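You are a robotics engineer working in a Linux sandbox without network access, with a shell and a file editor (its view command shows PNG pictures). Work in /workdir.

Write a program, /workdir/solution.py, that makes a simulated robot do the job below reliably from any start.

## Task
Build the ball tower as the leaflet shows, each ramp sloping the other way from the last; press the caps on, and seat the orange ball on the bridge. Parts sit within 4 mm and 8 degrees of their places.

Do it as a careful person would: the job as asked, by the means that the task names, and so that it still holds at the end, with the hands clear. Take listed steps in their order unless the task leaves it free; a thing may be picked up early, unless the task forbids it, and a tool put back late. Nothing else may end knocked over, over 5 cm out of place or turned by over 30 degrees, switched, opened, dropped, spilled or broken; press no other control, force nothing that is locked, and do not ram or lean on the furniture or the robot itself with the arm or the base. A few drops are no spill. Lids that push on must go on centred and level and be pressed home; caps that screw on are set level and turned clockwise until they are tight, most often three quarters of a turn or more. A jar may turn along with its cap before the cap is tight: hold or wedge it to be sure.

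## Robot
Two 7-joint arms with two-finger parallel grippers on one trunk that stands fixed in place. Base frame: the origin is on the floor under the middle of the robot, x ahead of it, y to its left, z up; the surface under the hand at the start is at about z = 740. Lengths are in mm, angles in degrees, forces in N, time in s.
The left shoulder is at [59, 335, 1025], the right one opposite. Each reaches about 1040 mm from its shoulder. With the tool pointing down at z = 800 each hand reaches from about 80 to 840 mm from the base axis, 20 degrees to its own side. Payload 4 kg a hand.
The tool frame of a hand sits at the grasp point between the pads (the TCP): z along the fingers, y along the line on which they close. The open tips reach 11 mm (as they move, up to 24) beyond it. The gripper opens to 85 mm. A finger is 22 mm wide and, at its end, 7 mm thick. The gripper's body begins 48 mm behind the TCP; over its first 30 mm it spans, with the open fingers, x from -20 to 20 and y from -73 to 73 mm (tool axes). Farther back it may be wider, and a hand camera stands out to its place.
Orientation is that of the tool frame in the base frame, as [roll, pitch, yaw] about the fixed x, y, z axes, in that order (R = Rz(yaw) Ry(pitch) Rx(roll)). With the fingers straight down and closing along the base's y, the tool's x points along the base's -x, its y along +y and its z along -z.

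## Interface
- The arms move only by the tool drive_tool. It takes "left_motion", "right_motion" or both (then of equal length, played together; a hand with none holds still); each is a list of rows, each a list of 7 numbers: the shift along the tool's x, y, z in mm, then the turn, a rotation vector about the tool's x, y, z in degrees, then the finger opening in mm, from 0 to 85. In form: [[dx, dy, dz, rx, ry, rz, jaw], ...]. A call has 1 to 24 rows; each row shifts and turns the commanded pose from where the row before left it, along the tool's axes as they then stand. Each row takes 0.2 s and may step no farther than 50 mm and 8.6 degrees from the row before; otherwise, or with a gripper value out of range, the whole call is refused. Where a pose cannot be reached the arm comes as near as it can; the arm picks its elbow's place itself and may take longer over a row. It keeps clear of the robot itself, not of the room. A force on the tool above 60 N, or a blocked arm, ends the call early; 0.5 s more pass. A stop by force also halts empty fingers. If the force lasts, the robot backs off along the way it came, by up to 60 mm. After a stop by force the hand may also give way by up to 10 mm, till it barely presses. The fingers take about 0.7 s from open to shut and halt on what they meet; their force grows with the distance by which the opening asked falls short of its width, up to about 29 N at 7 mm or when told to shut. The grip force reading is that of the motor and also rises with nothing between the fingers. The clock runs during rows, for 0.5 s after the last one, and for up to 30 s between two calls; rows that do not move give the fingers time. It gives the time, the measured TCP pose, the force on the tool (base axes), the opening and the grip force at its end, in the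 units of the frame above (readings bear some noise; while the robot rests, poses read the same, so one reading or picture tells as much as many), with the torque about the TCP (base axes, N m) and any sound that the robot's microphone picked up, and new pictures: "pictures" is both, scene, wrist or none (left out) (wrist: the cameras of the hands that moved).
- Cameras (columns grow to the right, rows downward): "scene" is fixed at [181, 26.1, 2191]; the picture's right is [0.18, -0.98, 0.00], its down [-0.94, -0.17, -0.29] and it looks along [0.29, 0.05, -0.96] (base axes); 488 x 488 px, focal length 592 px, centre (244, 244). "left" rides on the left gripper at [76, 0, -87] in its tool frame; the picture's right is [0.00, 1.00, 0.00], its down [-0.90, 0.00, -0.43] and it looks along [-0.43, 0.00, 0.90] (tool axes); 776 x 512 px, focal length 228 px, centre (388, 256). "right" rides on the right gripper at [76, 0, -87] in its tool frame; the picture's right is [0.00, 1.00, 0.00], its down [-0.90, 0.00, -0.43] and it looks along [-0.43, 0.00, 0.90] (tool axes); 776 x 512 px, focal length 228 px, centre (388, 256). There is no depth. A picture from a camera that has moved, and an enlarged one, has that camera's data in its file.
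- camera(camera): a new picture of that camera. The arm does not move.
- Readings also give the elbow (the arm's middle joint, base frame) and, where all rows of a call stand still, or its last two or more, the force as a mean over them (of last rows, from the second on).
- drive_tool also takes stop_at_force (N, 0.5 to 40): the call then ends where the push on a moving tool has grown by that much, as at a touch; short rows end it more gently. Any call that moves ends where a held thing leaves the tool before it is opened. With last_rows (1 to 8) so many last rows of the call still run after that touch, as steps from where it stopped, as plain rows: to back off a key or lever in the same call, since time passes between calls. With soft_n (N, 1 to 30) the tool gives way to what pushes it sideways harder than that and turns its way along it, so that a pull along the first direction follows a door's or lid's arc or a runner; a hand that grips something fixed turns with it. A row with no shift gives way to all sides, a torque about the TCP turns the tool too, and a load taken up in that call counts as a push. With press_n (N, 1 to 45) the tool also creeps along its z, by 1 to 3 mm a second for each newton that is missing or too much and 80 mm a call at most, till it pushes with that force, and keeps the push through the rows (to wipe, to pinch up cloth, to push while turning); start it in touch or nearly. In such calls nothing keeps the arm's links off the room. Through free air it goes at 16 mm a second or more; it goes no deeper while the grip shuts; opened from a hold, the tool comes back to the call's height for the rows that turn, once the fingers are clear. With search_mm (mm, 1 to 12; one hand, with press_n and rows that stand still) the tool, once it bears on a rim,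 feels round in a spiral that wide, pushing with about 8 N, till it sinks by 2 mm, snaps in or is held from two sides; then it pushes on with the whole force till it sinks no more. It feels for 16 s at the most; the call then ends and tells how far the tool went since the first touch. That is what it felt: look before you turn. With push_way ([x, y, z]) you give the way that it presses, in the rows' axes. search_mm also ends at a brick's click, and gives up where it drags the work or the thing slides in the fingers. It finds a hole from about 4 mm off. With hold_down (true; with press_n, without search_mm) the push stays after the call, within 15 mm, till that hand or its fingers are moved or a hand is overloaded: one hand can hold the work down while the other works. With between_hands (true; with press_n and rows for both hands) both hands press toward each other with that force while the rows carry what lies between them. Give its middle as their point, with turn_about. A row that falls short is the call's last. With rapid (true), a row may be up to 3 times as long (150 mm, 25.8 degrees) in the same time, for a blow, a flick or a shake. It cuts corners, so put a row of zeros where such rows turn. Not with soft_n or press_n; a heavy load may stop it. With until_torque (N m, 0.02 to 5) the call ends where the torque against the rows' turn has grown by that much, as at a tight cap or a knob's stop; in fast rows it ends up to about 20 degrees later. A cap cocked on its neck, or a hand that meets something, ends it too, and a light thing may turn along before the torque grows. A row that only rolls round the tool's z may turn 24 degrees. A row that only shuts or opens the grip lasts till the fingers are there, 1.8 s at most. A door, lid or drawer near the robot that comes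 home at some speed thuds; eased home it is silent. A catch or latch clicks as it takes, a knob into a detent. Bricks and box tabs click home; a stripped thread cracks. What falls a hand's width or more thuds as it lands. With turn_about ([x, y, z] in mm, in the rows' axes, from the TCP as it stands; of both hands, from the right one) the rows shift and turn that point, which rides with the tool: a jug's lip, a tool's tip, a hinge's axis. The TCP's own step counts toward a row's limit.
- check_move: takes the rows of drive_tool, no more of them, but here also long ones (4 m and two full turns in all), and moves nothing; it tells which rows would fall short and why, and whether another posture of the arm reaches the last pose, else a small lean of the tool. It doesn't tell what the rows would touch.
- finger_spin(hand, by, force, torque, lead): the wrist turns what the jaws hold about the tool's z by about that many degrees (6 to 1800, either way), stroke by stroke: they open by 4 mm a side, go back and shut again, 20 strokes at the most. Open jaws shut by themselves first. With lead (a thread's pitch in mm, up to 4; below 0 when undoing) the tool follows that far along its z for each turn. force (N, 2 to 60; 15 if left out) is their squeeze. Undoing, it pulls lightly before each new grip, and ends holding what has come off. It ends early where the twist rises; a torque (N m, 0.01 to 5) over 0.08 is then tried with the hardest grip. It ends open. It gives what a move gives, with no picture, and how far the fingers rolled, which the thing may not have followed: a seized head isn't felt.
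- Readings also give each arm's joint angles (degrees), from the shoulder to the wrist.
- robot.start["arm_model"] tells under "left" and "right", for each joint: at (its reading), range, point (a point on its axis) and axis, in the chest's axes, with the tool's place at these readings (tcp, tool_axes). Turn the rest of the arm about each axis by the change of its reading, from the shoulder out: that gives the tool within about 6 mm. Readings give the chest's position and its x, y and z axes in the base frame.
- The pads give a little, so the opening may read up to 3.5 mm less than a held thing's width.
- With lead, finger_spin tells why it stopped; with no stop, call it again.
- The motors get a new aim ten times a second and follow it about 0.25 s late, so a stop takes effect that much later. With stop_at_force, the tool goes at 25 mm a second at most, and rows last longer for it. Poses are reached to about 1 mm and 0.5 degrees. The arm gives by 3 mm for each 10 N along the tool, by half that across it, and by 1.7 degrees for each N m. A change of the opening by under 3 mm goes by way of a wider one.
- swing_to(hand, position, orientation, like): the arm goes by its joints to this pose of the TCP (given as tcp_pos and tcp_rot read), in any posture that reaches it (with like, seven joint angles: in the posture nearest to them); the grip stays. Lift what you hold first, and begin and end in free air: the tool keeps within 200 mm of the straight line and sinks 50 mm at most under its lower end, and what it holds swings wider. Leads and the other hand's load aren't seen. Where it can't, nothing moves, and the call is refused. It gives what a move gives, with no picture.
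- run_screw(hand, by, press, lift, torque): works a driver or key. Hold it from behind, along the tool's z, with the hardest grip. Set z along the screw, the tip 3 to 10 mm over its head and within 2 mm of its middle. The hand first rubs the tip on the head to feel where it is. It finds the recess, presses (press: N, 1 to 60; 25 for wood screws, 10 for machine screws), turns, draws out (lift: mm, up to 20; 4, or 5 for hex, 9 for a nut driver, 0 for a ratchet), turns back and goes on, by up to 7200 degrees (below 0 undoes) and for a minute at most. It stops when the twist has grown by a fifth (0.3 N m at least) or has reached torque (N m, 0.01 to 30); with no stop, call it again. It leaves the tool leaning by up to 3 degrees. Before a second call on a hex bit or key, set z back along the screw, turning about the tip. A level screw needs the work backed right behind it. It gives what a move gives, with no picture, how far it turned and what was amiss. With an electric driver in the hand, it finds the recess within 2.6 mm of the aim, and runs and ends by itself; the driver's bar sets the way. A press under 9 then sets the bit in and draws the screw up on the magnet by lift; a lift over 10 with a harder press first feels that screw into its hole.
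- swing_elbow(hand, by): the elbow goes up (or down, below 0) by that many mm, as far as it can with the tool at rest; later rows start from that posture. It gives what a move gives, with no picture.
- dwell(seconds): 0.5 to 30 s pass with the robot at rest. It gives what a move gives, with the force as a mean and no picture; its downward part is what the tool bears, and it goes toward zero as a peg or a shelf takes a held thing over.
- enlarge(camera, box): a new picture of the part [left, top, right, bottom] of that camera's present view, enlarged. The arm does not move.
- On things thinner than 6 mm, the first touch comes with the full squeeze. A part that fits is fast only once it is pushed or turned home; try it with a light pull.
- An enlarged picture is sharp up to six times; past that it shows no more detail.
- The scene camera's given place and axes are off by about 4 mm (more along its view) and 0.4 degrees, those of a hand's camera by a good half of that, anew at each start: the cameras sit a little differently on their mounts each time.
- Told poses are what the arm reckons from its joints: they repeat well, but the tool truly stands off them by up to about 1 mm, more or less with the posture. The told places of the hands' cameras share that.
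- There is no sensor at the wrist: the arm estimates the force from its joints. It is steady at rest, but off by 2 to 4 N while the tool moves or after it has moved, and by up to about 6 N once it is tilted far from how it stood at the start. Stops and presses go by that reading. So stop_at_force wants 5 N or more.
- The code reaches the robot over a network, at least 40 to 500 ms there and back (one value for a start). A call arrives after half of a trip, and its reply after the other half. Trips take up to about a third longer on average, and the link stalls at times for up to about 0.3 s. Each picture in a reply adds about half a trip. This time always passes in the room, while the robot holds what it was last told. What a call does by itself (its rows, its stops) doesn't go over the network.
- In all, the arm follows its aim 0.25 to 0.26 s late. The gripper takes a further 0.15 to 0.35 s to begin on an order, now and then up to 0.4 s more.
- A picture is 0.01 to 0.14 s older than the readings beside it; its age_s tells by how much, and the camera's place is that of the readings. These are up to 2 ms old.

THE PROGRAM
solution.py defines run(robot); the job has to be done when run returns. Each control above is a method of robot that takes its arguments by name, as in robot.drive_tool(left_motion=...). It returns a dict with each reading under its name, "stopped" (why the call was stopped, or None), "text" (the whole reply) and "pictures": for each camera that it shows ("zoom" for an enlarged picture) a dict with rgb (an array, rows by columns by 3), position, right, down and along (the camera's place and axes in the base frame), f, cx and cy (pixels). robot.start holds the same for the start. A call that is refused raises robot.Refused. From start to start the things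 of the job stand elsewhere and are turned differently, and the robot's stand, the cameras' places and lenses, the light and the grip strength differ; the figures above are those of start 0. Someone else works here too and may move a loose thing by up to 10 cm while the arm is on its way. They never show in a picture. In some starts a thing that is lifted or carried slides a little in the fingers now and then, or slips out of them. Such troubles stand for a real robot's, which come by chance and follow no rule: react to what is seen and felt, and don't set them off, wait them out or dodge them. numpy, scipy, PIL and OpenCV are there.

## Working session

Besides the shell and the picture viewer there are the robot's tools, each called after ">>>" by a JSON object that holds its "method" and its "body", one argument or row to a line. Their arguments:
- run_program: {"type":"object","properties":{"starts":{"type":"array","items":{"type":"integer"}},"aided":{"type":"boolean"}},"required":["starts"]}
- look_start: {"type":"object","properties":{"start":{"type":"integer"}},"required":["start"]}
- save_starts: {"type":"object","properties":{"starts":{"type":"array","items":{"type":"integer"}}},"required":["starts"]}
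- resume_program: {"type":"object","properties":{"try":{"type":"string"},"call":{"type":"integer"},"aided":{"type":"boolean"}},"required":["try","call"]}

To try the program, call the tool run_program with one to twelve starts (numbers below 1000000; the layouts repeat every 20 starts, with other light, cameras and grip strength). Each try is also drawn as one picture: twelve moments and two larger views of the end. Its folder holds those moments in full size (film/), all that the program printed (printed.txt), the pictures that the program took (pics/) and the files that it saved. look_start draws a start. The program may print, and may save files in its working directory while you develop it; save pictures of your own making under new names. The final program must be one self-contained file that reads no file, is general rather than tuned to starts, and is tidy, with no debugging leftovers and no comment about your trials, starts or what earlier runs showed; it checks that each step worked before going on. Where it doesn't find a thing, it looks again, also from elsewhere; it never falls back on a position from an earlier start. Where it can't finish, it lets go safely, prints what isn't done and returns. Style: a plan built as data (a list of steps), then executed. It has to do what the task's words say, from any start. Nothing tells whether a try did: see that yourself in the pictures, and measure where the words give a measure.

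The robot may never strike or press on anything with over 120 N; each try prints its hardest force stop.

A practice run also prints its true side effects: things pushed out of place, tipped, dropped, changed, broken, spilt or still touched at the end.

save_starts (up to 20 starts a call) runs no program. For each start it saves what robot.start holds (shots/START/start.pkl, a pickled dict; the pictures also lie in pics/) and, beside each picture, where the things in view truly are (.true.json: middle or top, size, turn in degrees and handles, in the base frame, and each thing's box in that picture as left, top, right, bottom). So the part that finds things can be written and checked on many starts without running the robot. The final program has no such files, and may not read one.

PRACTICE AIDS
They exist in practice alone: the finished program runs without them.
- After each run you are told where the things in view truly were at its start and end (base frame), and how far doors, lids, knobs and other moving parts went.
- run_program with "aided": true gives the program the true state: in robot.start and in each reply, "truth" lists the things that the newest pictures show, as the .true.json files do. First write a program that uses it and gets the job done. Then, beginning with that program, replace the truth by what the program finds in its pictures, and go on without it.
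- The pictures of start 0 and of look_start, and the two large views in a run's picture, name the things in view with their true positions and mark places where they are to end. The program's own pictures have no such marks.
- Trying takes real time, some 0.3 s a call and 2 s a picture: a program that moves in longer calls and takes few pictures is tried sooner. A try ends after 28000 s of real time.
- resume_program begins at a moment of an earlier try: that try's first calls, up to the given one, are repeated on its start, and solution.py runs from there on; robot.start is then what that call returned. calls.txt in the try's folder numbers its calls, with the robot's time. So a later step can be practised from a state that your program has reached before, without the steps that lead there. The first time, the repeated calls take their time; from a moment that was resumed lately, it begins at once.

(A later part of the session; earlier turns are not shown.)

>>> {"method": "run_program", "body": {
  "starts": [500013,511027,522041,533055,544069,555083,566090,577104,588118,599132,610146,621160]
}}

```text
start 500013: the program ran to its end; ended at 790 s after 357 calls; force stops 0; side effects: none; picture: runs/044_start500013/film.png
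truly, at the start (base frame, mm): tower base middle [386.0, -74.0, 755.0], turned -150.0 degrees; run-out middle [698.0, 0.0, 754.0], turned -118.0 degrees; catch pad middle [692.0, -145.0, 749.0], turned 35.0 degrees; yellow pillar middle [634.0, -294.0, 764.0], turned 163.0 degrees; yellow pillar middle [697.0, -345.0, 764.0], turned 115.0 degrees; tower ramp middle [503.0, 268.0, 759.0], turned 88.0 degrees; blue pillar middle [571.0, -276.0, 760.0], turned 115.0 degrees; red pillar middle [846.0, -358.0, 753.0], turned -176.0 degrees; tower ramp middle [447.0, -465.0, 759.0], turned 107.0 degrees; blue pillar middle [644.0, -342.0, 760.0], turned -55.0 degrees; red pillar middle [751.0, -306.0, 753.0], turned -122.0 degrees; tower ramp middle [572.0, 252.0, 759.0], turned -81.0 degrees; blue pillar middle [624.0, -218.0, 760.0], turned 1.0 degrees; red pillar middle [895.0, -430.0, 753.0], turned -47.0 degrees; tower ramp middle [582.0, -437.0, 759.0], turned 89.0 degrees; blue pillar middle [653.0, -534.0, 760.0], turned -10.0 degrees
truly, at the end (base frame, mm): tower base middle [386.0, -74.0, 755.0], turned -150.0 degrees; run-out middle [429.0, -72.0, 774.0], turned -2.0 degrees; catch pad middle [339.0, -69.0, 769.0], turned 178.0 degrees; yellow pillar middle [508.0, -55.0, 784.0], turned 162.0 degrees; yellow pillar middle [309.0, -170.0, 784.0], turned 115.0 degrees; tower ramp middle [409.0, -113.0, 948.0], turned 30.0 degrees; blue pillar middle [310.0, -171.0, 875.0], turned 115.0 degrees; red pillar middle [310.0, -171.0, 926.0], turned -116.0 degrees; tower ramp middle [409.0, -113.0, 817.0], turned -150.0 degrees; blue pillar middle [509.0, -55.0, 919.0], turned -54.0 degrees; red pillar middle [509.0, -55.0, 882.0], turned -120.0 degrees; tower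 ramp middle [409.0, -113.0, 904.0], turned -150.0 degrees; blue pillar middle [509.0, -55.0, 832.0], turned 1.0 degrees; red pillar middle [509.0, -56.0, 970.0], turned -31.0 degrees; tower ramp middle [409.0, -113.0, 861.0], turned 30.0 degrees; blue pillar middle [310.0, -171.0, 963.0], turned 4.0 degrees
The tower stands, with its caps on and the ball on the bridge.

start 511027: the program ran to its end; ended at 892 s after 394 calls; force stops 0; side effects: none; picture: runs/044_start511027/film.png
truly, at the start (base frame, mm): tower base middle [481.0, 10.0, 755.0], turned -43.0 degrees; run-out middle [737.0, 41.0, 754.0], turned 86.0 degrees; catch pad middle [626.0, -316.0, 749.0], turned 50.0 degrees; yellow pillar middle [652.0, -390.0, 764.0], turned -8.0 degrees; yellow pillar middle [763.0, -456.0, 764.0], turned -82.0 degrees; tower ramp middle [396.0, 343.0, 759.0], turned 109.0 degrees; blue pillar middle [819.0, -267.0, 760.0], turned 51.0 degrees; red pillar middle [683.0, -89.0, 753.0], turned 29.0 degrees; tower ramp middle [391.0, -365.0, 759.0], turned 53.0 degrees; blue pillar middle [624.0, -217.0, 760.0], turned 90.0 degrees; red pillar middle [468.0, -180.0, 753.0], turned -119.0 degrees; tower ramp middle [536.0, 348.0, 759.0], turned -98.0 degrees; blue pillar middle [678.0, -37.0, 760.0], turned 74.0 degrees; red pillar middle [765.0, -351.0, 753.0], turned -134.0 degrees; tower ramp middle [522.0, -292.0, 759.0], turned 91.0 degrees; blue pillar middle [607.0, -437.0, 760.0], turned -149.0 degrees
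truly, at the end (base frame, mm): tower base middle [481.0, 10.0, 755.0], turned -43.0 degrees; run-out middle [467.0, 51.0, 774.0], turned 105.0 degrees; catch pad middle [490.0, -36.0, 769.0], turned -75.0 degrees; yellow pillar middle [429.0, 122.0, 784.0], turned -7.0 degrees; yellow pillar middle [596.0, -36.0, 784.0], turned -80.0 degrees; tower ramp middle [512.0, 43.0, 861.0], turned 137.0 degrees; blue pillar middle [428.0, 121.0, 919.0], turned 67.0 degrees; tower ramp middle [512.0, 42.0, 948.0], turned 137.0 degrees; blue pillar middle [428.0, 122.0, 832.0], turned 91.0 degrees; red pillar middle [595.0, -36.0, 839.0], turned -118.0 degrees; tower ramp middle [512.0, 43.0, 817.0], turned -43.0 degrees; blue pillar middle [596.0, -37.0, 963.0], turned 122.0 degrees; red pillar middle [428.0, 122.0, 882.0], turned -132.0 degrees; tower ramp middle [512.0, 43.0, 904.0], turned -43.0 degrees; blue pillar middle [595.0, -36.0, 875.0], turned -148.0 degrees; funnel bridge middle [513.0, 42.0, 990.0], turned -43.0 degrees
Setback: the ramp is not where it was.
The tower stands, with its caps on and the ball on the bridge.

start 522041: the program ran to its end; ended at 961 s after 404 calls; force stops 0; side effects: none; picture: runs/044_start522041/film.png
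truly, at the start (base frame, mm): tower base middle [557.0, 115.0, 755.0], turned -90.0 degrees; run-out middle [707.0, 141.0, 754.0], turned -33.0 degrees; catch pad middle [733.0, 3.0, 749.0], turned -170.0 degrees; yellow pillar middle [683.0, -403.0, 764.0], turned -63.0 degrees; yellow pillar middle [737.0, -277.0, 764.0], turned 102.0 degrees; tower ramp middle [464.0, 457.0, 759.0], turned -91.0 degrees; blue pillar middle [480.0, -203.0, 760.0], turned 66.0 degrees; red pillar middle [689.0, -142.0, 753.0], turned -117.0 degrees; tower ramp middle [527.0, -239.0, 759.0], turned -91.0 degrees; blue pillar middle [384.0, -162.0, 760.0], turned -144.0 degrees; red pillar middle [637.0, -344.0, 753.0], turned -36.0 degrees; tower ramp middle [562.0, 471.0, 759.0], turned -84.0 degrees; blue pillar middle [850.0, -241.0, 760.0], turned -136.0 degrees; red pillar middle [626.0, -193.0, 753.0], turned 31.0 degrees; tower ramp middle [572.0, -200.0, 759.0], turned 90.0 degrees; blue pillar middle [738.0, -88.0, 760.0], turned 57.0 degrees
truly, at the end (base frame, mm): tower base middle [557.0, 115.0, 755.0], turned -90.0 degrees; run-out middle [577.0, 154.0, 774.0], turned 58.0 degrees; catch pad middle [529.0, 77.0, 769.0], turned -122.0 degrees; yellow pillar middle [602.0, 0.0, 784.0], turned -63.0 degrees; yellow pillar middle [602.0, 230.0, 784.0], turned 131.0 degrees; tower ramp middle [602.0, 116.0, 904.0], turned -90.0 degrees; blue pillar middle [603.0, 1.0, 875.0], turned 66.0 degrees; red pillar middle [603.0, 0.0, 839.0], turned -131.0 degrees; tower ramp middle [602.0, 116.0, 948.0], turned 90.0 degrees; blue pillar middle [602.0, 230.0, 832.0], turned -143.0 degrees; red pillar middle [602.0, 230.0, 970.0], turned 23.0 degrees; tower ramp middle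 [602.0, 115.0, 817.0], turned -90.0 degrees; red pillar middle [602.0, 231.0, 882.0], turned 33.0 degrees; tower ramp middle [602.0, 116.0, 861.0], turned 90.0 degrees; blue pillar middle [603.0, 1.0, 963.0], turned 58.0 degrees; red pillar middle [603.0, 1.0, 926.0], turned -104.0 degrees
Setback: the fingers did not get hold of the cap.
The tower stands, with its caps on and the ball on the bridge.

start 533055: the program ran to its end; ended at 1144 s after 459 calls; force stops 0; side effects: none; picture: runs/044_start533055/film.png
truly, at the start (base frame, mm): tower base middle [524.0, 6.0, 755.0], turned -93.0 degrees; run-out middle [695.0, 52.0, 754.0], turned -165.0 degrees; catch pad middle [852.0, -334.0, 749.0], turned -59.0 degrees; yellow pillar middle [384.0, -300.0, 764.0], turned -33.0 degrees; yellow pillar middle [712.0, -299.0, 764.0], turned -104.0 degrees; tower ramp middle [433.0, 336.0, 759.0], turned 52.0 degrees; blue pillar middle [454.0, -301.0, 760.0], turned 83.0 degrees; red pillar middle [672.0, -32.0, 753.0], turned 128.0 degrees; tower ramp middle [513.0, -296.0, 759.0], turned -93.0 degrees; blue pillar middle [795.0, -476.0, 760.0], turned 99.0 degrees; red pillar middle [716.0, -90.0, 753.0], turned -155.0 degrees; tower ramp middle [581.0, 340.0, 759.0], turned -90.0 degrees; blue pillar middle [761.0, -397.0, 760.0], turned 17.0 degrees; red pillar middle [657.0, -231.0, 753.0], turned -111.0 degrees; tower ramp middle [604.0, -312.0, 759.0], turned 92.0 degrees; blue pillar middle [659.0, -297.0, 760.0], turned 141.0 degrees
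truly, at the end (base frame, mm): tower base middle [524.0, 6.0, 755.0], turned -93.0 degrees; run-out middle [547.0, 43.0, 774.0], turned 55.0 degrees; catch pad middle [494.0, -30.0, 769.0], turned -126.0 degrees; yellow pillar middle [562.0, -111.0, 784.0], turned -37.0 degrees; yellow pillar middle [576.0, 118.0, 784.0], turned -77.0 degrees; tower ramp middle [569.0, 4.0, 948.0], turned 87.0 degrees; blue pillar middle [576.0, 119.0, 919.0], turned 97.0 degrees; red pillar middle [576.0, 119.0, 970.0], turned 157.0 degrees; tower ramp middle [569.0, 4.0, 861.0], turned 87.0 degrees; blue pillar middle [562.0, -110.0, 963.0], turned 112.0 degrees; red pillar middle [562.0, -110.0, 926.0], turned -127.0 degrees; tower ramp middle [569.0, 4.0, 817.0], turned -93.0 degrees; blue pillar middle [576.0, 119.0, 832.0], turned 29.0 degrees; red pillar middle [562.0, -111.0, 839.0], turned -57.0 degrees; tower ramp middle [569.0, 4.0, 904.0], turned -93.0 degrees; blue pillar middle [562.0, -111.0, 875.0], turned 137.0 degrees
The tower stands, with its caps on and the ball on the bridge.

start 544069: the program ran to its end; ended at 973 s after 386 calls; force stops 0; side effects: none; picture: runs/044_start544069/film.png
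truly, at the start (base frame, mm): tower base middle [477.0, 16.0, 755.0], turned -6.0 degrees; run-out middle [712.0, 136.0, 754.0], turned 111.0 degrees; catch pad middle [685.0, -8.0, 749.0], turned 70.0 degrees; yellow pillar middle [817.0, -324.0, 764.0], turned -126.0 degrees; yellow pillar middle [418.0, -144.0, 764.0], turned -152.0 degrees; tower ramp middle [516.0, 188.0, 759.0], turned 0.0 degrees; blue pillar middle [683.0, -238.0, 760.0], turned 8.0 degrees; red pillar middle [681.0, -432.0, 753.0], turned 48.0 degrees; tower ramp middle [511.0, -259.0, 759.0], turned -90.0 degrees; blue pillar middle [420.0, -238.0, 760.0], turned 112.0 degrees; red pillar middle [643.0, -191.0, 753.0], turned -9.0 degrees; tower ramp middle [516.0, 404.0, 759.0], turned -93.0 degrees; blue pillar middle [730.0, -288.0, 760.0], turned -89.0 degrees; red pillar middle [787.0, -229.0, 753.0], turned -119.0 degrees; tower ramp middle [564.0, -227.0, 759.0], turned 93.0 degrees; blue pillar middle [677.0, -117.0, 760.0], turned -174.0 degrees
truly, at the end (base frame, mm): tower base middle [477.0, 16.0, 755.0], turned -6.0 degrees; run-out middle [441.0, 40.0, 774.0], turned 143.0 degrees; catch pad middle [511.0, -15.0, 769.0], turned -37.0 degrees; yellow pillar middle [596.0, 49.0, 784.0], turned -116.0 degrees; yellow pillar middle [367.0, 71.0, 784.0], turned -142.0 degrees; tower ramp middle [482.0, 60.0, 861.0], turned 175.0 degrees; blue pillar middle [367.0, 71.0, 832.0], turned 17.0 degrees; red pillar middle [368.0, 71.0, 882.0], turned 43.0 degrees; tower ramp middle [481.0, 60.0, 948.0], turned 175.0 degrees; blue pillar middle [597.0, 49.0, 875.0], turned 122.0 degrees; red pillar middle [596.0, 49.0, 926.0], turned 5.0 degrees; tower ramp middle [482.0,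 60.0, 904.0], turned -5.0 degrees; blue pillar middle [596.0, 49.0, 963.0], turned -78.0 degrees; red pillar middle [367.0, 71.0, 970.0], turned -127.0 degrees; tower ramp middle [482.0, 60.0, 817.0], turned -6.0 degrees; blue pillar middle [367.0, 71.0, 919.0], turned -157.0 degrees
Setback: the blue pillar is not where it was.
The tower stands, with its caps on and the ball on the bridge.

start 555083: the program ran to its end; ended at 852 s after 370 calls; force stops 0; side effects: none; picture: runs/044_start555083/film.png
truly, at the start (base frame, mm): tower base middle [557.0, -85.0, 755.0], turned -90.0 degrees; run-out middle [681.0, -15.0, 754.0], turned -86.0 degrees; catch pad middle [796.0, -369.0, 749.0], turned 148.0 degrees; yellow pillar middle [631.0, -377.0, 764.0], turned 5.0 degrees; yellow pillar middle [647.0, -335.0, 764.0], turned 164.0 degrees; tower ramp middle [351.0, 76.0, 759.0], turned 111.0 degrees; blue pillar middle [374.0, -339.0, 760.0], turned -107.0 degrees; red pillar middle [743.0, -203.0, 753.0], turned 152.0 degrees; tower ramp middle [513.0, -374.0, 759.0], turned -96.0 degrees; blue pillar middle [726.0, -433.0, 760.0], turned 177.0 degrees; red pillar middle [649.0, -503.0, 753.0], turned 136.0 degrees; tower ramp middle [554.0, 270.0, 759.0], turned -73.0 degrees; blue pillar middle [438.0, -263.0, 760.0], turned 135.0 degrees; red pillar middle [687.0, -220.0, 753.0], turned 28.0 degrees; tower ramp middle [572.0, -400.0, 759.0], turned 90.0 degrees; blue pillar middle [671.0, -396.0, 760.0], turned -1.0 degrees
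truly, at the end (base frame, mm): tower base middle [557.0, -85.0, 755.0], turned -90.0 degrees; run-out middle [577.0, -47.0, 774.0], turned 58.0 degrees; catch pad middle [530.0, -123.0, 769.0], turned -122.0 degrees; yellow pillar middle [602.0, -200.0, 784.0], turned 5.0 degrees; yellow pillar middle [602.0, 30.0, 784.0], turned -165.0 degrees; tower ramp middle [602.0, -85.0, 861.0], turned 90.0 degrees; blue pillar middle [602.0, -200.0, 963.0], turned -106.0 degrees; red pillar middle [602.0, 30.0, 970.0], turned 153.0 degrees; tower ramp middle [602.0, -85.0, 817.0], turned -90.0 degrees; blue pillar middle [602.0, -200.0, 875.0], turned 177.0 degrees; red pillar middle [602.0, -200.0, 839.0], turned 137.0 degrees; tower ramp middle [602.0, -85.0, 904.0], turned -90.0 degrees; blue pillar middle [602.0, 30.0, 919.0], turned 136.0 degrees; red pillar middle [601.0, 30.0, 882.0], turned 13.0 degrees; tower ramp middle [602.0, -85.0, 948.0], turned 90.0 degrees; blue pillar middle [602.0, 30.0, 832.0], turned 0.0 degrees
The tower stands, with its caps on and the ball on the bridge.

start 566090: the program ran to its end; ended at 1325 s after 537 calls; force stops 0; side effects: none; picture: runs/044_start566090/film.png
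truly, at the start (base frame, mm): tower base middle [545.0, -6.0, 755.0], turned -89.0 degrees; run-out middle [727.0, 63.0, 754.0], turned 83.0 degrees; catch pad middle [708.0, -104.0, 749.0], turned 120.0 degrees; yellow pillar middle [737.0, -301.0, 764.0], turned -161.0 degrees; yellow pillar middle [686.0, -476.0, 764.0], turned 13.0 degrees; tower ramp middle [327.0, 262.0, 759.0], turned -83.0 degrees; blue pillar middle [397.0, 7.0, 760.0], turned -93.0 degrees; red pillar middle [719.0, -237.0, 753.0], turned 91.0 degrees; tower ramp middle [456.0, -337.0, 759.0], turned -89.0 degrees; blue pillar middle [368.0, -178.0, 760.0], turned -22.0 degrees; red pillar middle [676.0, -397.0, 753.0], turned -74.0 degrees; tower ramp middle [562.0, 375.0, 759.0], turned -98.0 degrees; blue pillar middle [796.0, -235.0, 760.0], turned 46.0 degrees; red pillar middle [675.0, -269.0, 753.0], turned 127.0 degrees; tower ramp middle [557.0, -306.0, 759.0], turned 96.0 degrees; blue pillar middle [632.0, -203.0, 760.0], turned -41.0 degrees
truly, at the end (base frame, mm): tower base middle [518.0, 82.0, 755.0], turned -86.0 degrees; run-out middle [535.0, 121.0, 774.0], turned 62.0 degrees; catch pad middle [493.0, 42.0, 769.0], turned -118.0 degrees; yellow pillar middle [570.0, -29.0, 784.0], turned 16.0 degrees; tower ramp middle [562.0, 85.0, 948.0], turned 94.0 degrees; blue pillar middle [554.0, 200.0, 832.0], turned -90.0 degrees; tower ramp middle [562.0, 85.0, 861.0], turned 94.0 degrees; blue pillar middle [554.0, 200.0, 919.0], turned -18.0 degrees; red pillar middle [554.0, 200.0, 970.0], turned -41.0 degrees; tower ramp middle [562.0, 85.0, 817.0], turned -86.0 degrees; blue pillar middle [570.0, -29.0, 963.0], turned 50.0 degrees; tower ramp middle [562.0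, 86.0, 904.0], turned -86.0 degrees; blue pillar middle [570.0, -29.0, 875.0], turned -36.0 degrees; red pillar middle [570.0, -30.0, 839.0], turned -67.0 degrees; funnel bridge middle [562.0, 86.0, 990.0], turned -86.0 degrees; orange ball middle [565.0, 41.0, 997.0], turned -55.0 degrees
Setback: the seat of the catch pad is not where it was.
Setback: the right arm stopped: stopped in row 12 (right hand): the held thing left the tool; the commanded pose is now the measured one.
The tower stands, with its caps on and the ball on the bridge.

start 577104: the program ran to its end; ended at 1106 s after 455 calls; force stops 0; side effects: none; picture: runs/044_start577104/film.png
truly, at the start (base frame, mm): tower base middle [557.0, 115.0, 755.0], turned -90.0 degrees; run-out middle [416.0, 112.0, 754.0], turned -112.0 degrees; catch pad middle [829.0, -162.0, 749.0], turned -95.0 degrees; yellow pillar middle [468.0, -85.0, 764.0], turned 60.0 degrees; yellow pillar middle [805.0, -240.0, 764.0], turned 101.0 degrees; tower ramp middle [492.0, 465.0, 759.0], turned 84.0 degrees; blue pillar middle [534.0, -164.0, 760.0], turned 133.0 degrees; red pillar middle [565.0, -359.0, 753.0], turned -63.0 degrees; tower ramp middle [371.0, -305.0, 759.0], turned -25.0 degrees; blue pillar middle [418.0, -157.0, 760.0], turned -159.0 degrees; red pillar middle [720.0, -227.0, 753.0], turned -123.0 degrees; tower ramp middle [574.0, 456.0, 759.0], turned -91.0 degrees; blue pillar middle [721.0, 143.0, 760.0], turned -178.0 degrees; red pillar middle [701.0, 81.0, 753.0], turned 137.0 degrees; tower ramp middle [613.0, -182.0, 759.0], turned 103.0 degrees; blue pillar middle [480.0, -160.0, 760.0], turned -49.0 degrees
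truly, at the end (base frame, mm): tower base middle [557.0, 115.0, 755.0], turned -90.0 degrees; run-out middle [577.0, 154.0, 774.0], turned 58.0 degrees; catch pad middle [530.0, 78.0, 769.0], turned -122.0 degrees; yellow pillar middle [602.0, 231.0, 784.0], turned 60.0 degrees; yellow pillar middle [602.0, 1.0, 784.0], turned 101.0 degrees; tower ramp middle [602.0, 117.0, 904.0], turned -90.0 degrees; blue pillar middle [601.0, 231.0, 919.0], turned 134.0 degrees; red pillar middle [602.0, 231.0, 970.0], turned -18.0 degrees; tower ramp middle [602.0, 116.0, 948.0], turned 90.0 degrees; blue pillar middle [602.0, 231.0, 832.0], turned -153.0 degrees; red pillar middle [602.0, 232.0, 882.0], turned -107.0 degrees; tower ramp middle [602.0, 116.0, 817.0], turned -90.0 degrees; blue pillar middle [603.0, 1.0, 963.0], turned -132.0 degrees; red pillar middle [602.0, 1.0, 839.0], turned 122.0 degrees; tower ramp middle [602.0, 116.0, 861.0], turned 90.0 degrees; blue pillar middle [603.0, 1.0, 875.0], turned -49.0 degrees
Setback: the red pillar is not where it was.
Setback: the right arm stopped: stopped in row 10 (right hand): the held thing left the tool; the commanded pose is now the measured one.
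The tower stands, with its caps on and the ball on the bridge.

start 588118: the program ran to its end; ended at 773 s after 367 calls; force stops 0; side effects: none; picture: runs/044_start588118/film.png
truly, at the start (base frame, mm): tower base middle [566.0, 200.0, 755.0], turned -90.0 degrees; run-out middle [684.0, 259.0, 754.0], turned 94.0 degrees; catch pad middle [402.0, 256.0, 749.0], turned -77.0 degrees; yellow pillar middle [667.0, 9.0, 764.0], turned -90.0 degrees; yellow pillar middle [919.0, -76.0, 764.0], turned 78.0 degrees; tower ramp middle [404.0, 524.0, 759.0], turned 33.0 degrees; blue pillar middle [374.0, -55.0, 760.0], turned 27.0 degrees; red pillar middle [393.0, 123.0, 753.0], turned 58.0 degrees; tower ramp middle [474.0, -223.0, 759.0], turned 79.0 degrees; blue pillar middle [732.0, -13.0, 760.0], turned -90.0 degrees; red pillar middle [509.0, -13.0, 753.0], turned -167.0 degrees; tower ramp middle [562.0, 550.0, 759.0], turned -89.0 degrees; blue pillar middle [747.0, -126.0, 760.0], turned 81.0 degrees; red pillar middle [728.0, 155.0, 753.0], turned -47.0 degrees; tower ramp middle [565.0, -122.0, 759.0], turned 85.0 degrees; blue pillar middle [913.0, -202.0, 760.0], turned 61.0 degrees
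truly, at the end (base frame, mm): tower base middle [566.0, 200.0, 755.0], turned -90.0 degrees; run-out middle [586.0, 238.0, 774.0], turned 58.0 degrees; catch pad middle [538.0, 162.0, 769.0], turned -122.0 degrees; yellow pillar middle [611.0, 315.0, 784.0], turned -30.0 degrees; yellow pillar middle [610.0, 85.0, 784.0], turned 78.0 degrees; tower ramp middle [611.0, 200.0, 904.0], turned -90.0 degrees; blue pillar middle [611.0, 314.0, 832.0], turned 27.0 degrees; red pillar middle [611.0, 315.0, 882.0], turned 59.0 degrees; tower ramp middle [610.0, 200.0, 948.0], turned 90.0 degrees; red pillar middle [610.0, 84.0, 839.0], turned 163.0 degrees; tower ramp middle [611.0, 200.0, 817.0], turned -90.0 degrees; blue pillar middle [610.0, 85.0, 875.0], turned 81.0 degrees; red pillar middle [611.0, 315.0, 970.0], turned -2.0 degrees; tower ramp middle [610.0, 200.0, 861.0], turned 90.0 degrees; blue pillar middle [610.0, 85.0, 963.0], turned 61.0 degrees; red pillar middle [610.0, 85.0, 926.0], turned 76.0 degrees
The tower stands, with its caps on and the ball on the bridge.

start 599132: the program ran to its end; ended at 744 s after 353 calls; force stops 0; side effects: none; picture: runs/044_start599132/film.png
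truly, at the start (base frame, mm): tower base middle [449.0, 114.0, 755.0], turned 110.0 degrees; run-out middle [707.0, 157.0, 754.0], turned 76.0 degrees; catch pad middle [637.0, 1.0, 749.0], turned -71.0 degrees; yellow pillar middle [775.0, -267.0, 764.0], turned -47.0 degrees; yellow pillar middle [885.0, -110.0, 764.0], turned 38.0 degrees; tower ramp middle [439.0, 462.0, 759.0], turned -53.0 degrees; blue pillar middle [835.0, -136.0, 760.0], turned -70.0 degrees; red pillar middle [437.0, -99.0, 753.0], turned -88.0 degrees; tower ramp middle [409.0, -258.0, 759.0], turned 133.0 degrees; blue pillar middle [679.0, -283.0, 760.0], turned 97.0 degrees; red pillar middle [659.0, -79.0, 753.0], turned -127.0 degrees; tower ramp middle [593.0, 441.0, 759.0], turned -90.0 degrees; blue pillar middle [757.0, -123.0, 760.0], turned 7.0 degrees; red pillar middle [675.0, -331.0, 753.0], turned -11.0 degrees; tower ramp middle [579.0, -245.0, 759.0], turned 93.0 degrees; blue pillar middle [729.0, -360.0, 760.0], turned -115.0 degrees
truly, at the end (base frame, mm): tower base middle [449.0, 114.0, 755.0], turned 109.0 degrees; run-out middle [442.0, 71.0, 774.0], turned -102.0 degrees; catch pad middle [462.0, 158.0, 769.0], turned 78.0 degrees; yellow pillar middle [445.0, -10.0, 784.0], turned 18.0 degrees; tower ramp middle [406.0, 99.0, 861.0], turned -70.0 degrees; blue pillar middle [367.0, 207.0, 963.0], turned -65.0 degrees; red pillar middle [368.0, 207.0, 839.0], turned -101.0 degrees; tower ramp middle [406.0, 99.0, 904.0], turned 110.0 degrees; blue pillar middle [445.0, -9.0, 832.0], turned 101.0 degrees; red pillar middle [445.0, -9.0, 882.0], turned -150.0 degrees; tower ramp middle [406.0, 98.0, 948.0], turned -70.0 degrees; blue pillar middle [445.0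, -10.0, 919.0], turned 28.0 degrees; red pillar middle [445.0, -10.0, 970.0], turned -6.0 degrees; tower ramp middle [406.0, 99.0, 817.0], turned 110.0 degrees; blue pillar middle [367.0, 207.0, 875.0], turned -95.0 degrees; red pillar middle [367.0, 207.0, 926.0], turned 64.0 degrees
The tower stands, with its caps on and the ball on the bridge.

start 610146: the program ran to its end; ended at 985 s after 446 calls; force stops 0; side effects: none; picture: runs/044_start610146/film.png
truly, at the start (base frame, mm): tower base middle [567.0, 120.0, 755.0], turned -89.0 degrees; run-out middle [718.0, 218.0, 754.0], turned -120.0 degrees; catch pad middle [720.0, 89.0, 749.0], turned 49.0 degrees; yellow pillar middle [719.0, -334.0, 764.0], turned -84.0 degrees; yellow pillar middle [731.0, -273.0, 764.0], turned 80.0 degrees; tower ramp middle [358.0, 254.0, 759.0], turned -43.0 degrees; blue pillar middle [326.0, -98.0, 760.0], turned -117.0 degrees; red pillar middle [450.0, -326.0, 753.0], turned -105.0 degrees; tower ramp middle [525.0, -180.0, 759.0], turned -91.0 degrees; blue pillar middle [781.0, -185.0, 760.0], turned -78.0 degrees; red pillar middle [372.0, -231.0, 753.0], turned 119.0 degrees; tower ramp middle [522.0, 475.0, 759.0], turned -91.0 degrees; blue pillar middle [860.0, -144.0, 760.0], turned -142.0 degrees; red pillar middle [911.0, -193.0, 753.0], turned 22.0 degrees; tower ramp middle [606.0, -227.0, 759.0], turned 104.0 degrees; blue pillar middle [695.0, -140.0, 760.0], turned 49.0 degrees
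truly, at the end (base frame, mm): tower base middle [568.0, 120.0, 755.0], turned -89.0 degrees; run-out middle [587.0, 159.0, 774.0], turned 59.0 degrees; catch pad middle [541.0, 81.0, 769.0], turned -121.0 degrees; yellow pillar middle [614.0, 5.0, 784.0], turned -84.0 degrees; yellow pillar middle [612.0, 235.0, 784.0], turned 95.0 degrees; tower ramp middle [613.0, 120.0, 904.0], turned -89.0 degrees; blue pillar middle [612.0, 235.0, 832.0], turned -110.0 degrees; red pillar middle [614.0, 6.0, 926.0], turned -134.0 degrees; tower ramp middle [613.0, 120.0, 861.0], turned 91.0 degrees; blue pillar middle [611.0, 236.0, 919.0], turned 123.0 degrees; red pillar middle [614.0, 5.0, 839.0], turned 121.0 degrees; tower ramp middle [613.0, 120.0, 817.0], turned -89.0 degrees; blue pillar middle [614.0, 5.0, 963.0], turned -126.0 degrees; tower ramp middle [612.0, 120.0, 948.0], turned 91.0 degrees; blue pillar middle [614.0, 5.0, 875.0], turned 49.0 degrees; funnel bridge middle [612.0, 120.0, 990.0], turned -89.0 degrees
Setback: the right arm stopped: stopped in row 14 (right hand): the held thing left the tool; the commanded pose is now the measured one.
The tower stands, with its caps on and the ball on the bridge.

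start 621160: the program ran to its end; ended at 1054 s after 450 calls; force stops 0; side effects: none; picture: runs/044_start621160/film.png
truly, at the start (base frame, mm): tower base middle [557.0, 115.0, 755.0], turned -90.0 degrees; run-out middle [684.0, 91.0, 754.0], turned -98.0 degrees; catch pad middle [418.0, 192.0, 749.0], turned -82.0 degrees; yellow pillar middle [435.0, -31.0, 764.0], turned -87.0 degrees; yellow pillar middle [730.0, -215.0, 764.0], turned 157.0 degrees; tower ramp middle [418.0, 427.0, 759.0], turned 56.0 degrees; blue pillar middle [713.0, -360.0, 760.0], turned 102.0 degrees; red pillar middle [376.0, 11.0, 753.0], turned 123.0 degrees; tower ramp middle [507.0, -185.0, 759.0], turned -88.0 degrees; blue pillar middle [664.0, -141.0, 760.0], turned 32.0 degrees; red pillar middle [825.0, -244.0, 753.0], turned -25.0 degrees; tower ramp middle [550.0, 455.0, 759.0], turned -89.0 degrees; blue pillar middle [755.0, -130.0, 760.0], turned 99.0 degrees; red pillar middle [399.0, -156.0, 753.0], turned 159.0 degrees; tower ramp middle [587.0, -215.0, 759.0], turned -86.0 degrees; blue pillar middle [681.0, -217.0, 760.0], turned -69.0 degrees
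truly, at the end (base frame, mm): tower base middle [557.0, 115.0, 755.0], turned -90.0 degrees; run-out middle [577.0, 153.0, 774.0], turned 58.0 degrees; catch pad middle [529.0, 77.0, 769.0], turned -122.0 degrees; yellow pillar middle [602.0, 230.0, 784.0], turned -102.0 degrees; yellow pillar middle [602.0, 0.0, 784.0], turned 158.0 degrees; tower ramp middle [603.0, 115.0, 861.0], turned 90.0 degrees; blue pillar middle [602.0, 0.0, 963.0], turned 101.0 degrees; red pillar middle [603.0, 0.0, 926.0], turned 107.0 degrees; tower ramp middle [602.0, 114.0, 904.0], turned -90.0 degrees; blue pillar middle [603.0, 229.0, 832.0], turned 29.0 degrees; red pillar middle [603.0, 229.0, 970.0], turned -11.0 degrees; tower ramp middle [602.0, 115.0, 817.0], turned -90.0 degrees; blue pillar middle [603.0, 229.0, 919.0], turned 80.0 degrees; red pillar middle [603.0, 229.0, 882.0], turned 145.0 degrees; tower ramp middle [603.0, 115.0, 948.0], turned 90.0 degrees; blue pillar middle [602.0, -1.0, 875.0], turned -69.0 degrees
Setback: the right arm stopped: stopped in row 11 (right hand): the held thing left the tool; the commanded pose is now the measured one.
The tower stands, with its caps on and the ball on the bridge.
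```

```bash
cd /workdir; python3 dev/ends.py 044; cat dev/ends.py; ls runs/044_start566090 runs/044_start566090/film; cat runs/044_start566090/printed.txt; sed -n 1,12p runs/044_start566090/calls.txt | cut -c1-200
```

```text
import sys,glob,cv2,numpy as np
run=sys.argv[1]
tiles=[]
for d in sorted(glob.glob(f'runs/{run}_start*')):
    ps=sorted(glob.glob(d+'/pics/*zoom*.png'),key=lambda f:int(f.split('/')[-1].split('_')[0]))
    a=cv2.imread(ps[-1]); a=cv2.resize(a,(300,200),interpolation=cv2.INTER_AREA)
    f=cv2.imread(sorted(glob.glob(d+'/film/*.png'))[-1])
    hsv=cv2.cvtColor(f,cv2.COLOR_BGR2HSV)
    m=((hsv[...,0]>125)&(hsv[...,0]<145)&(hsv[...,1]>120)&(hsv[...,2]>60))
    ys,xs=np.nonzero(m); cx,cy=(int((xs.min()+xs.max())/2),int((ys.min()+ys.max())/2)) if len(xs) else (320,200)
    c=cv2.getRectSubPix(f,(180,180),(cx,cy+20)); c=cv2.resize(c,(300,300),interpolation=cv2.INTER_CUBIC)
    t=np.vstack([c,a]); cv2.putText(t,d.split('start')[1],(4,18),0,0.6,(0,255,255),2); tiles.append(t)
n=5 if len(tiles)<=10 else 6
while len(tiles)%n: tiles.append(np.zeros_like(tiles[0]))
cv2.imwrite('v/ends.png',np.vstack([np.hstack(tiles[i:i+n]) for i in range(0,len(tiles),n)]))
runs/044_start566090:
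calls.txt
film
film.png
pics
printed.txt
solution.py

runs/044_start566090/film:
00_0s.png
01_41s.png
02_64s.png
03_122s.png
04_205s.png
05_283s.png
06_410s.png
07_529s.png
08_751s.png
09_1049s.png
10_1163s.png
11_1325s.png
Setback: the seat of the catch pad is not where it was.
Setback: the right arm stopped: stopped in row 12 (right hand): the held thing left the tool; the commanded pose is now the measured one.
The tower stands, with its caps on and the ball on the bridge.
1 5.6 s drive_tool
2 6.5 s drive_tool
3 10.0 s drive_tool
4 10.2 s enlarge
5 12.5 s drive_tool
6 12.7 s enlarge
7 15.0 s drive_tool
8 15.3 s enlarge
9 19.0 s drive_tool
10 22.5 s drive_tool
11 22.7 s enlarge
12 25.0 s drive_tool
```

View /workdir/v/ends.png

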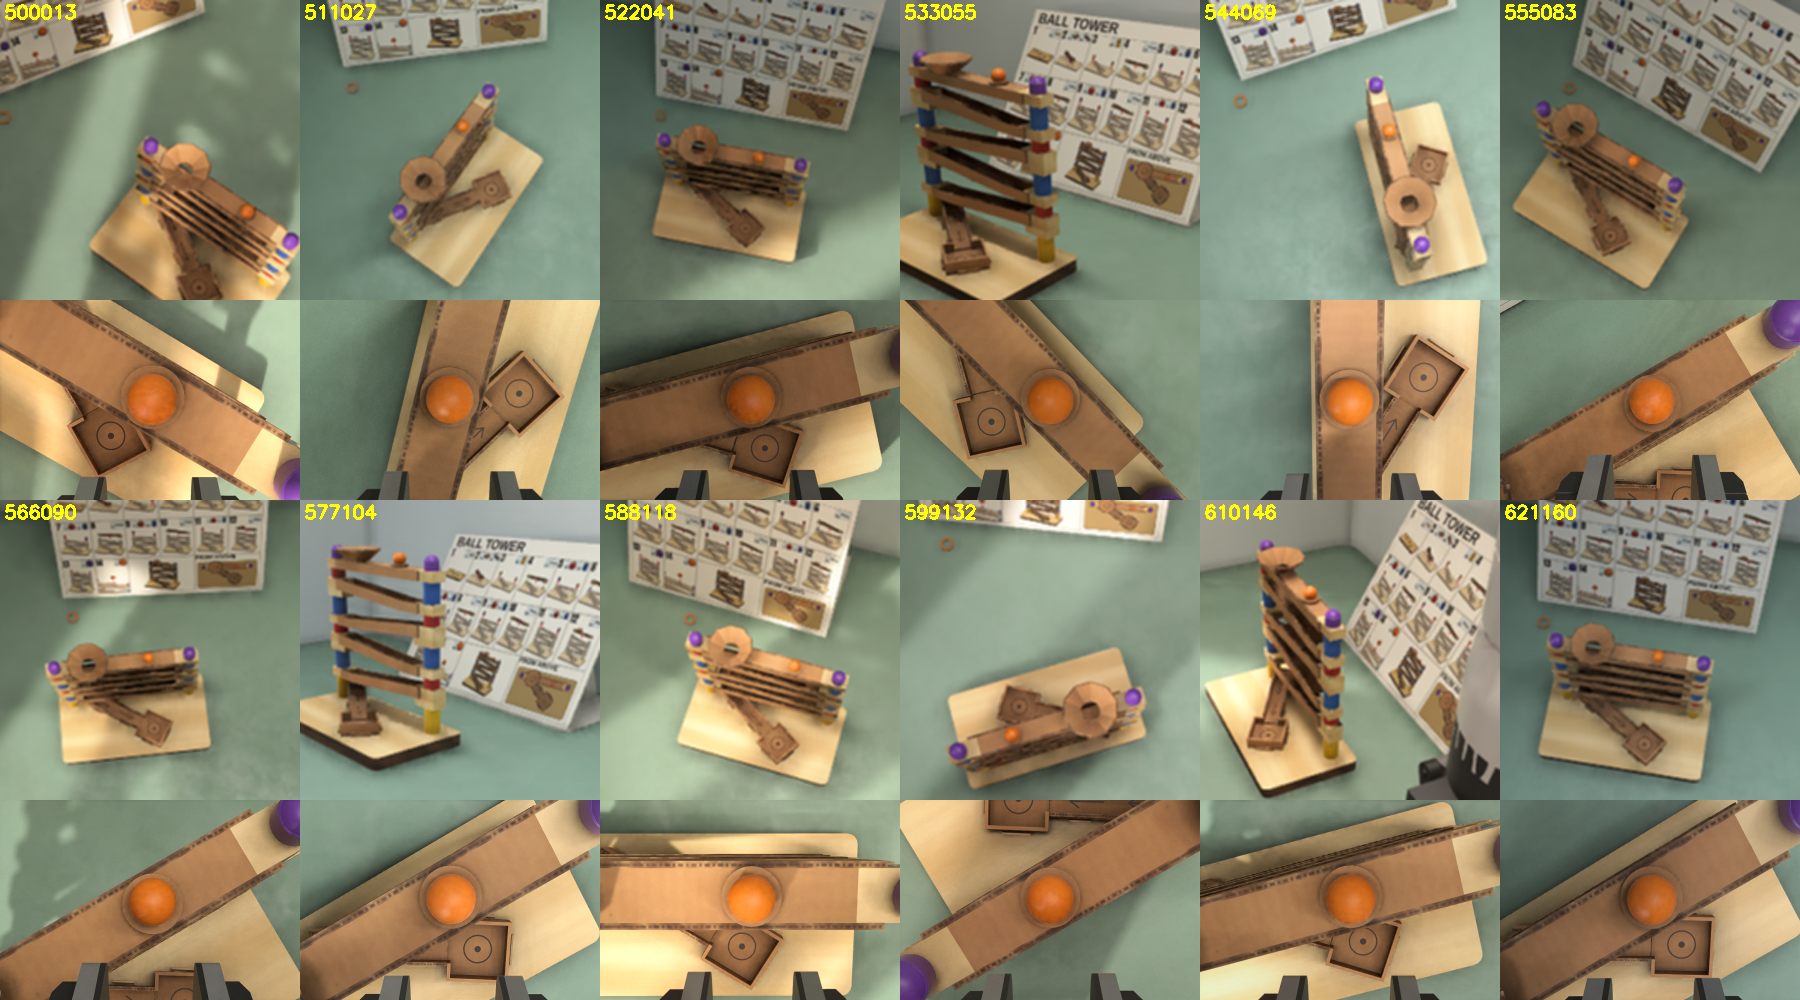

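View /workdir/runs/044_start566090/film.png

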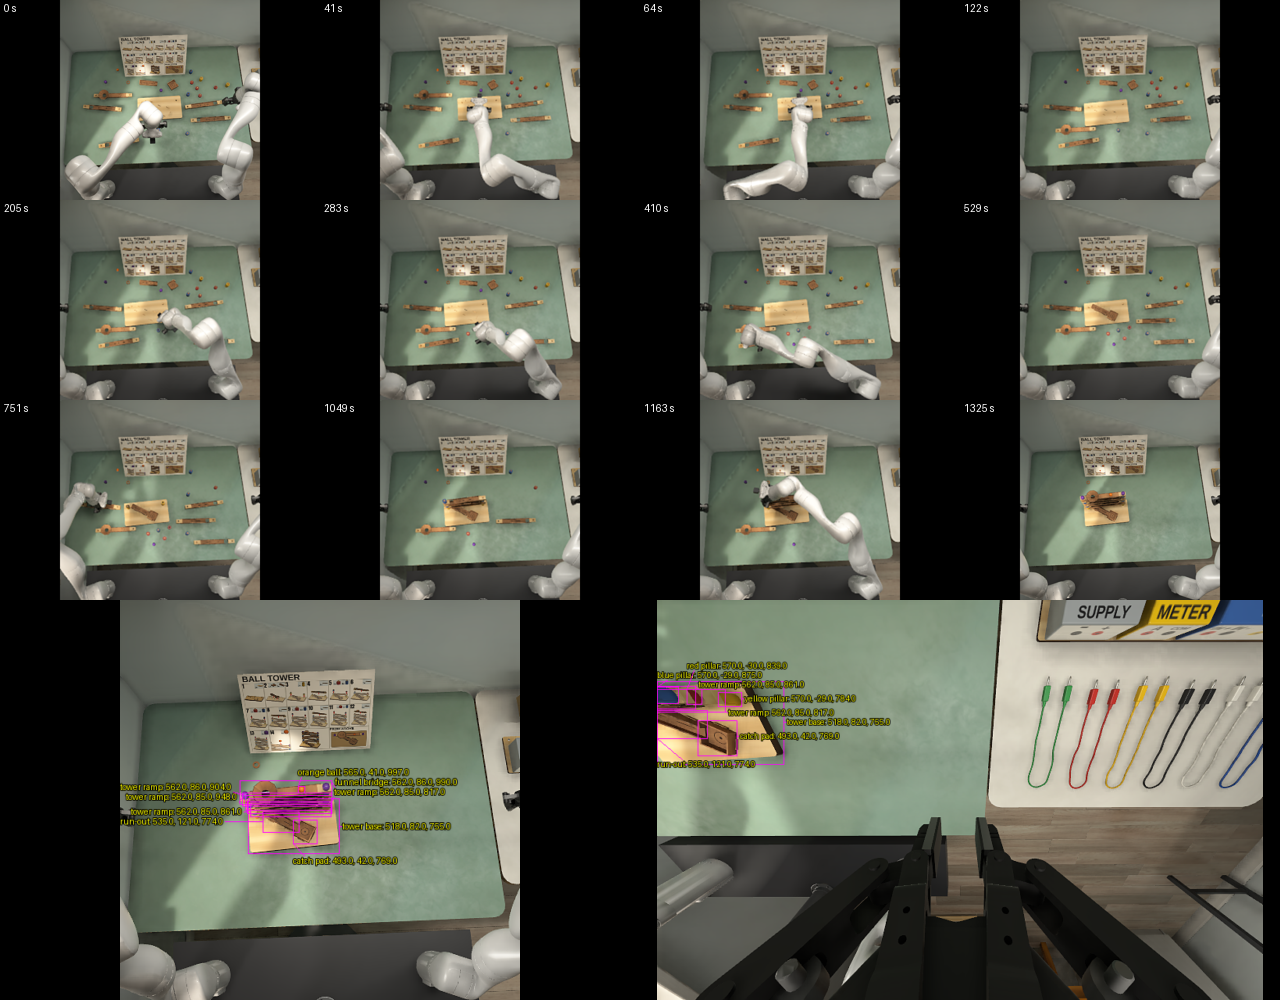

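```bash
cd /workdir; cmp solution.py /tmp/solution_final3.py && echo same; grep -n "#" solution.py | grep -v -- "-----" | cut -c1-170; echo; awk 'length>125{print FILENAME": "NR": "length}' solution.py; grep -n -i "start\b.*[0-9]\|trial\|earlier\|debug\|TODO\|print(" solution.py | cut -c1-150
```

```text
same
370:    holds: tuple = ()    # (turn, shift that way, height of the fingertips' lowest corner), best first
372:    twins: tuple = (0,)  # turns after which the part looks much the same
374:    waist: tuple = ()    # (x, bottom, top) of a wooden part's side wall, at two places
498:# The palm, the cameras and the wrist as balls: x, y, z and radius.
991:        self.snaps = 0  # the caps heard to snap home, less those heard to pop off again
1309:        self.grasp = inverse(self.part.pose) @ self.start.tool  # the tool's pose in the part's frame
1310:        self.goal = self.end.tool @ inverse(self.grasp)         # the part's pose as it is let go
1463:    floor = seat[2, 3] + 4 if for_tower and parts[0].kind is BALL else TABLE + 2  # the ball's seat has a rim
1478:    number: int  # on the leaflet
1481:    on: tuple = ()               # the steps whose parts show where the seat truly is
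1482:    over: tuple = ()             # the steps whose parts end up out of reach under this one
1483:    swerve: tuple = (0, 0, 0)    # keeps the part off a neighbour on its way down
1484:    hover: float = 30.0          # how high over the seat the part comes in
1485:    plumb: float = 1.5           # how far the part is drawn toward the plumb line once it is on its peg
1486:    slack: float = 2.2           # how far over its seat the part may stop and still be let go
1518:VIEW_LINES = (580, 580, 470, 660, 380, 530)  # the x from which the table is looked over, after each setback
1750:        self.sure = 0.75  # the share of a part's edges that a close look has to show
1751:        self.misses = []  # the tool's poses at grasps that failed
1801:        lag = step_of(inverse(arm.tool) @ move.tool) * (1, 0, 1, 0, 1, 0)  # the jaws centre the part in the other ways
1847:                if arm.is_holding and arm.tool[2, 3] - tool[2, 3] < 13:  # the hand gives way after a stop
2053:    setbacks = (Trouble, robot.Refused, ValueError)  # the last from a fit that has nothing to go on

solution.py: 407: 126
solution.py: 427: 129
solution.py: 849: 127
solution.py: 1659: 127
solution.py: 1758: 128
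solution.py: 1768: 130
84:def circle(radius, count, z=0.0, centre=(0.0, 0.0), start=0.0):
85:    angles = np.radians(start) + np.arange(count) * 2 * np.pi / count
120:        self._edge_points(circle(radius, count, z, centre), circle(1.0, count, start=90))
174:            yield centre + rim @ axes.T, circle(1.0, 56, start=90) @ axes.T
226:    outline = np.vstack([circle(10, 16, 0, centre, start)[:5] for centre, start in quarters])
1236:def route(arm, start, joints, goal, obstacles, opening, load=None, room=18.0):
1260:        lifted = raised(start, max(TABLE + 68 - dipping(start, load)[:, 2].min(), 0))
1265:                yield [start, lifted, raised(near, way[2]), near, goal]
1270:        for z in np.arange(min(max(start[2, 3], goal[2, 3]), 1180), 1190, 40):
1271:            up, down = way_up(start, z), way_up(goal, z)[::-1]
1469:            way = norm(step_of(inverse(start.tool) @ end.tool)[3:])
1470:            yield Move(cost + start.cost + end.cost + drop * (not for_tower) + way / 200, arm, part, width, start, end)
2037:                print(f"Setback: {setback}.")
2057:    print(f"Not done: {left}." if left else "The tower stands, with its caps on and the ball on the bridge.")
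```

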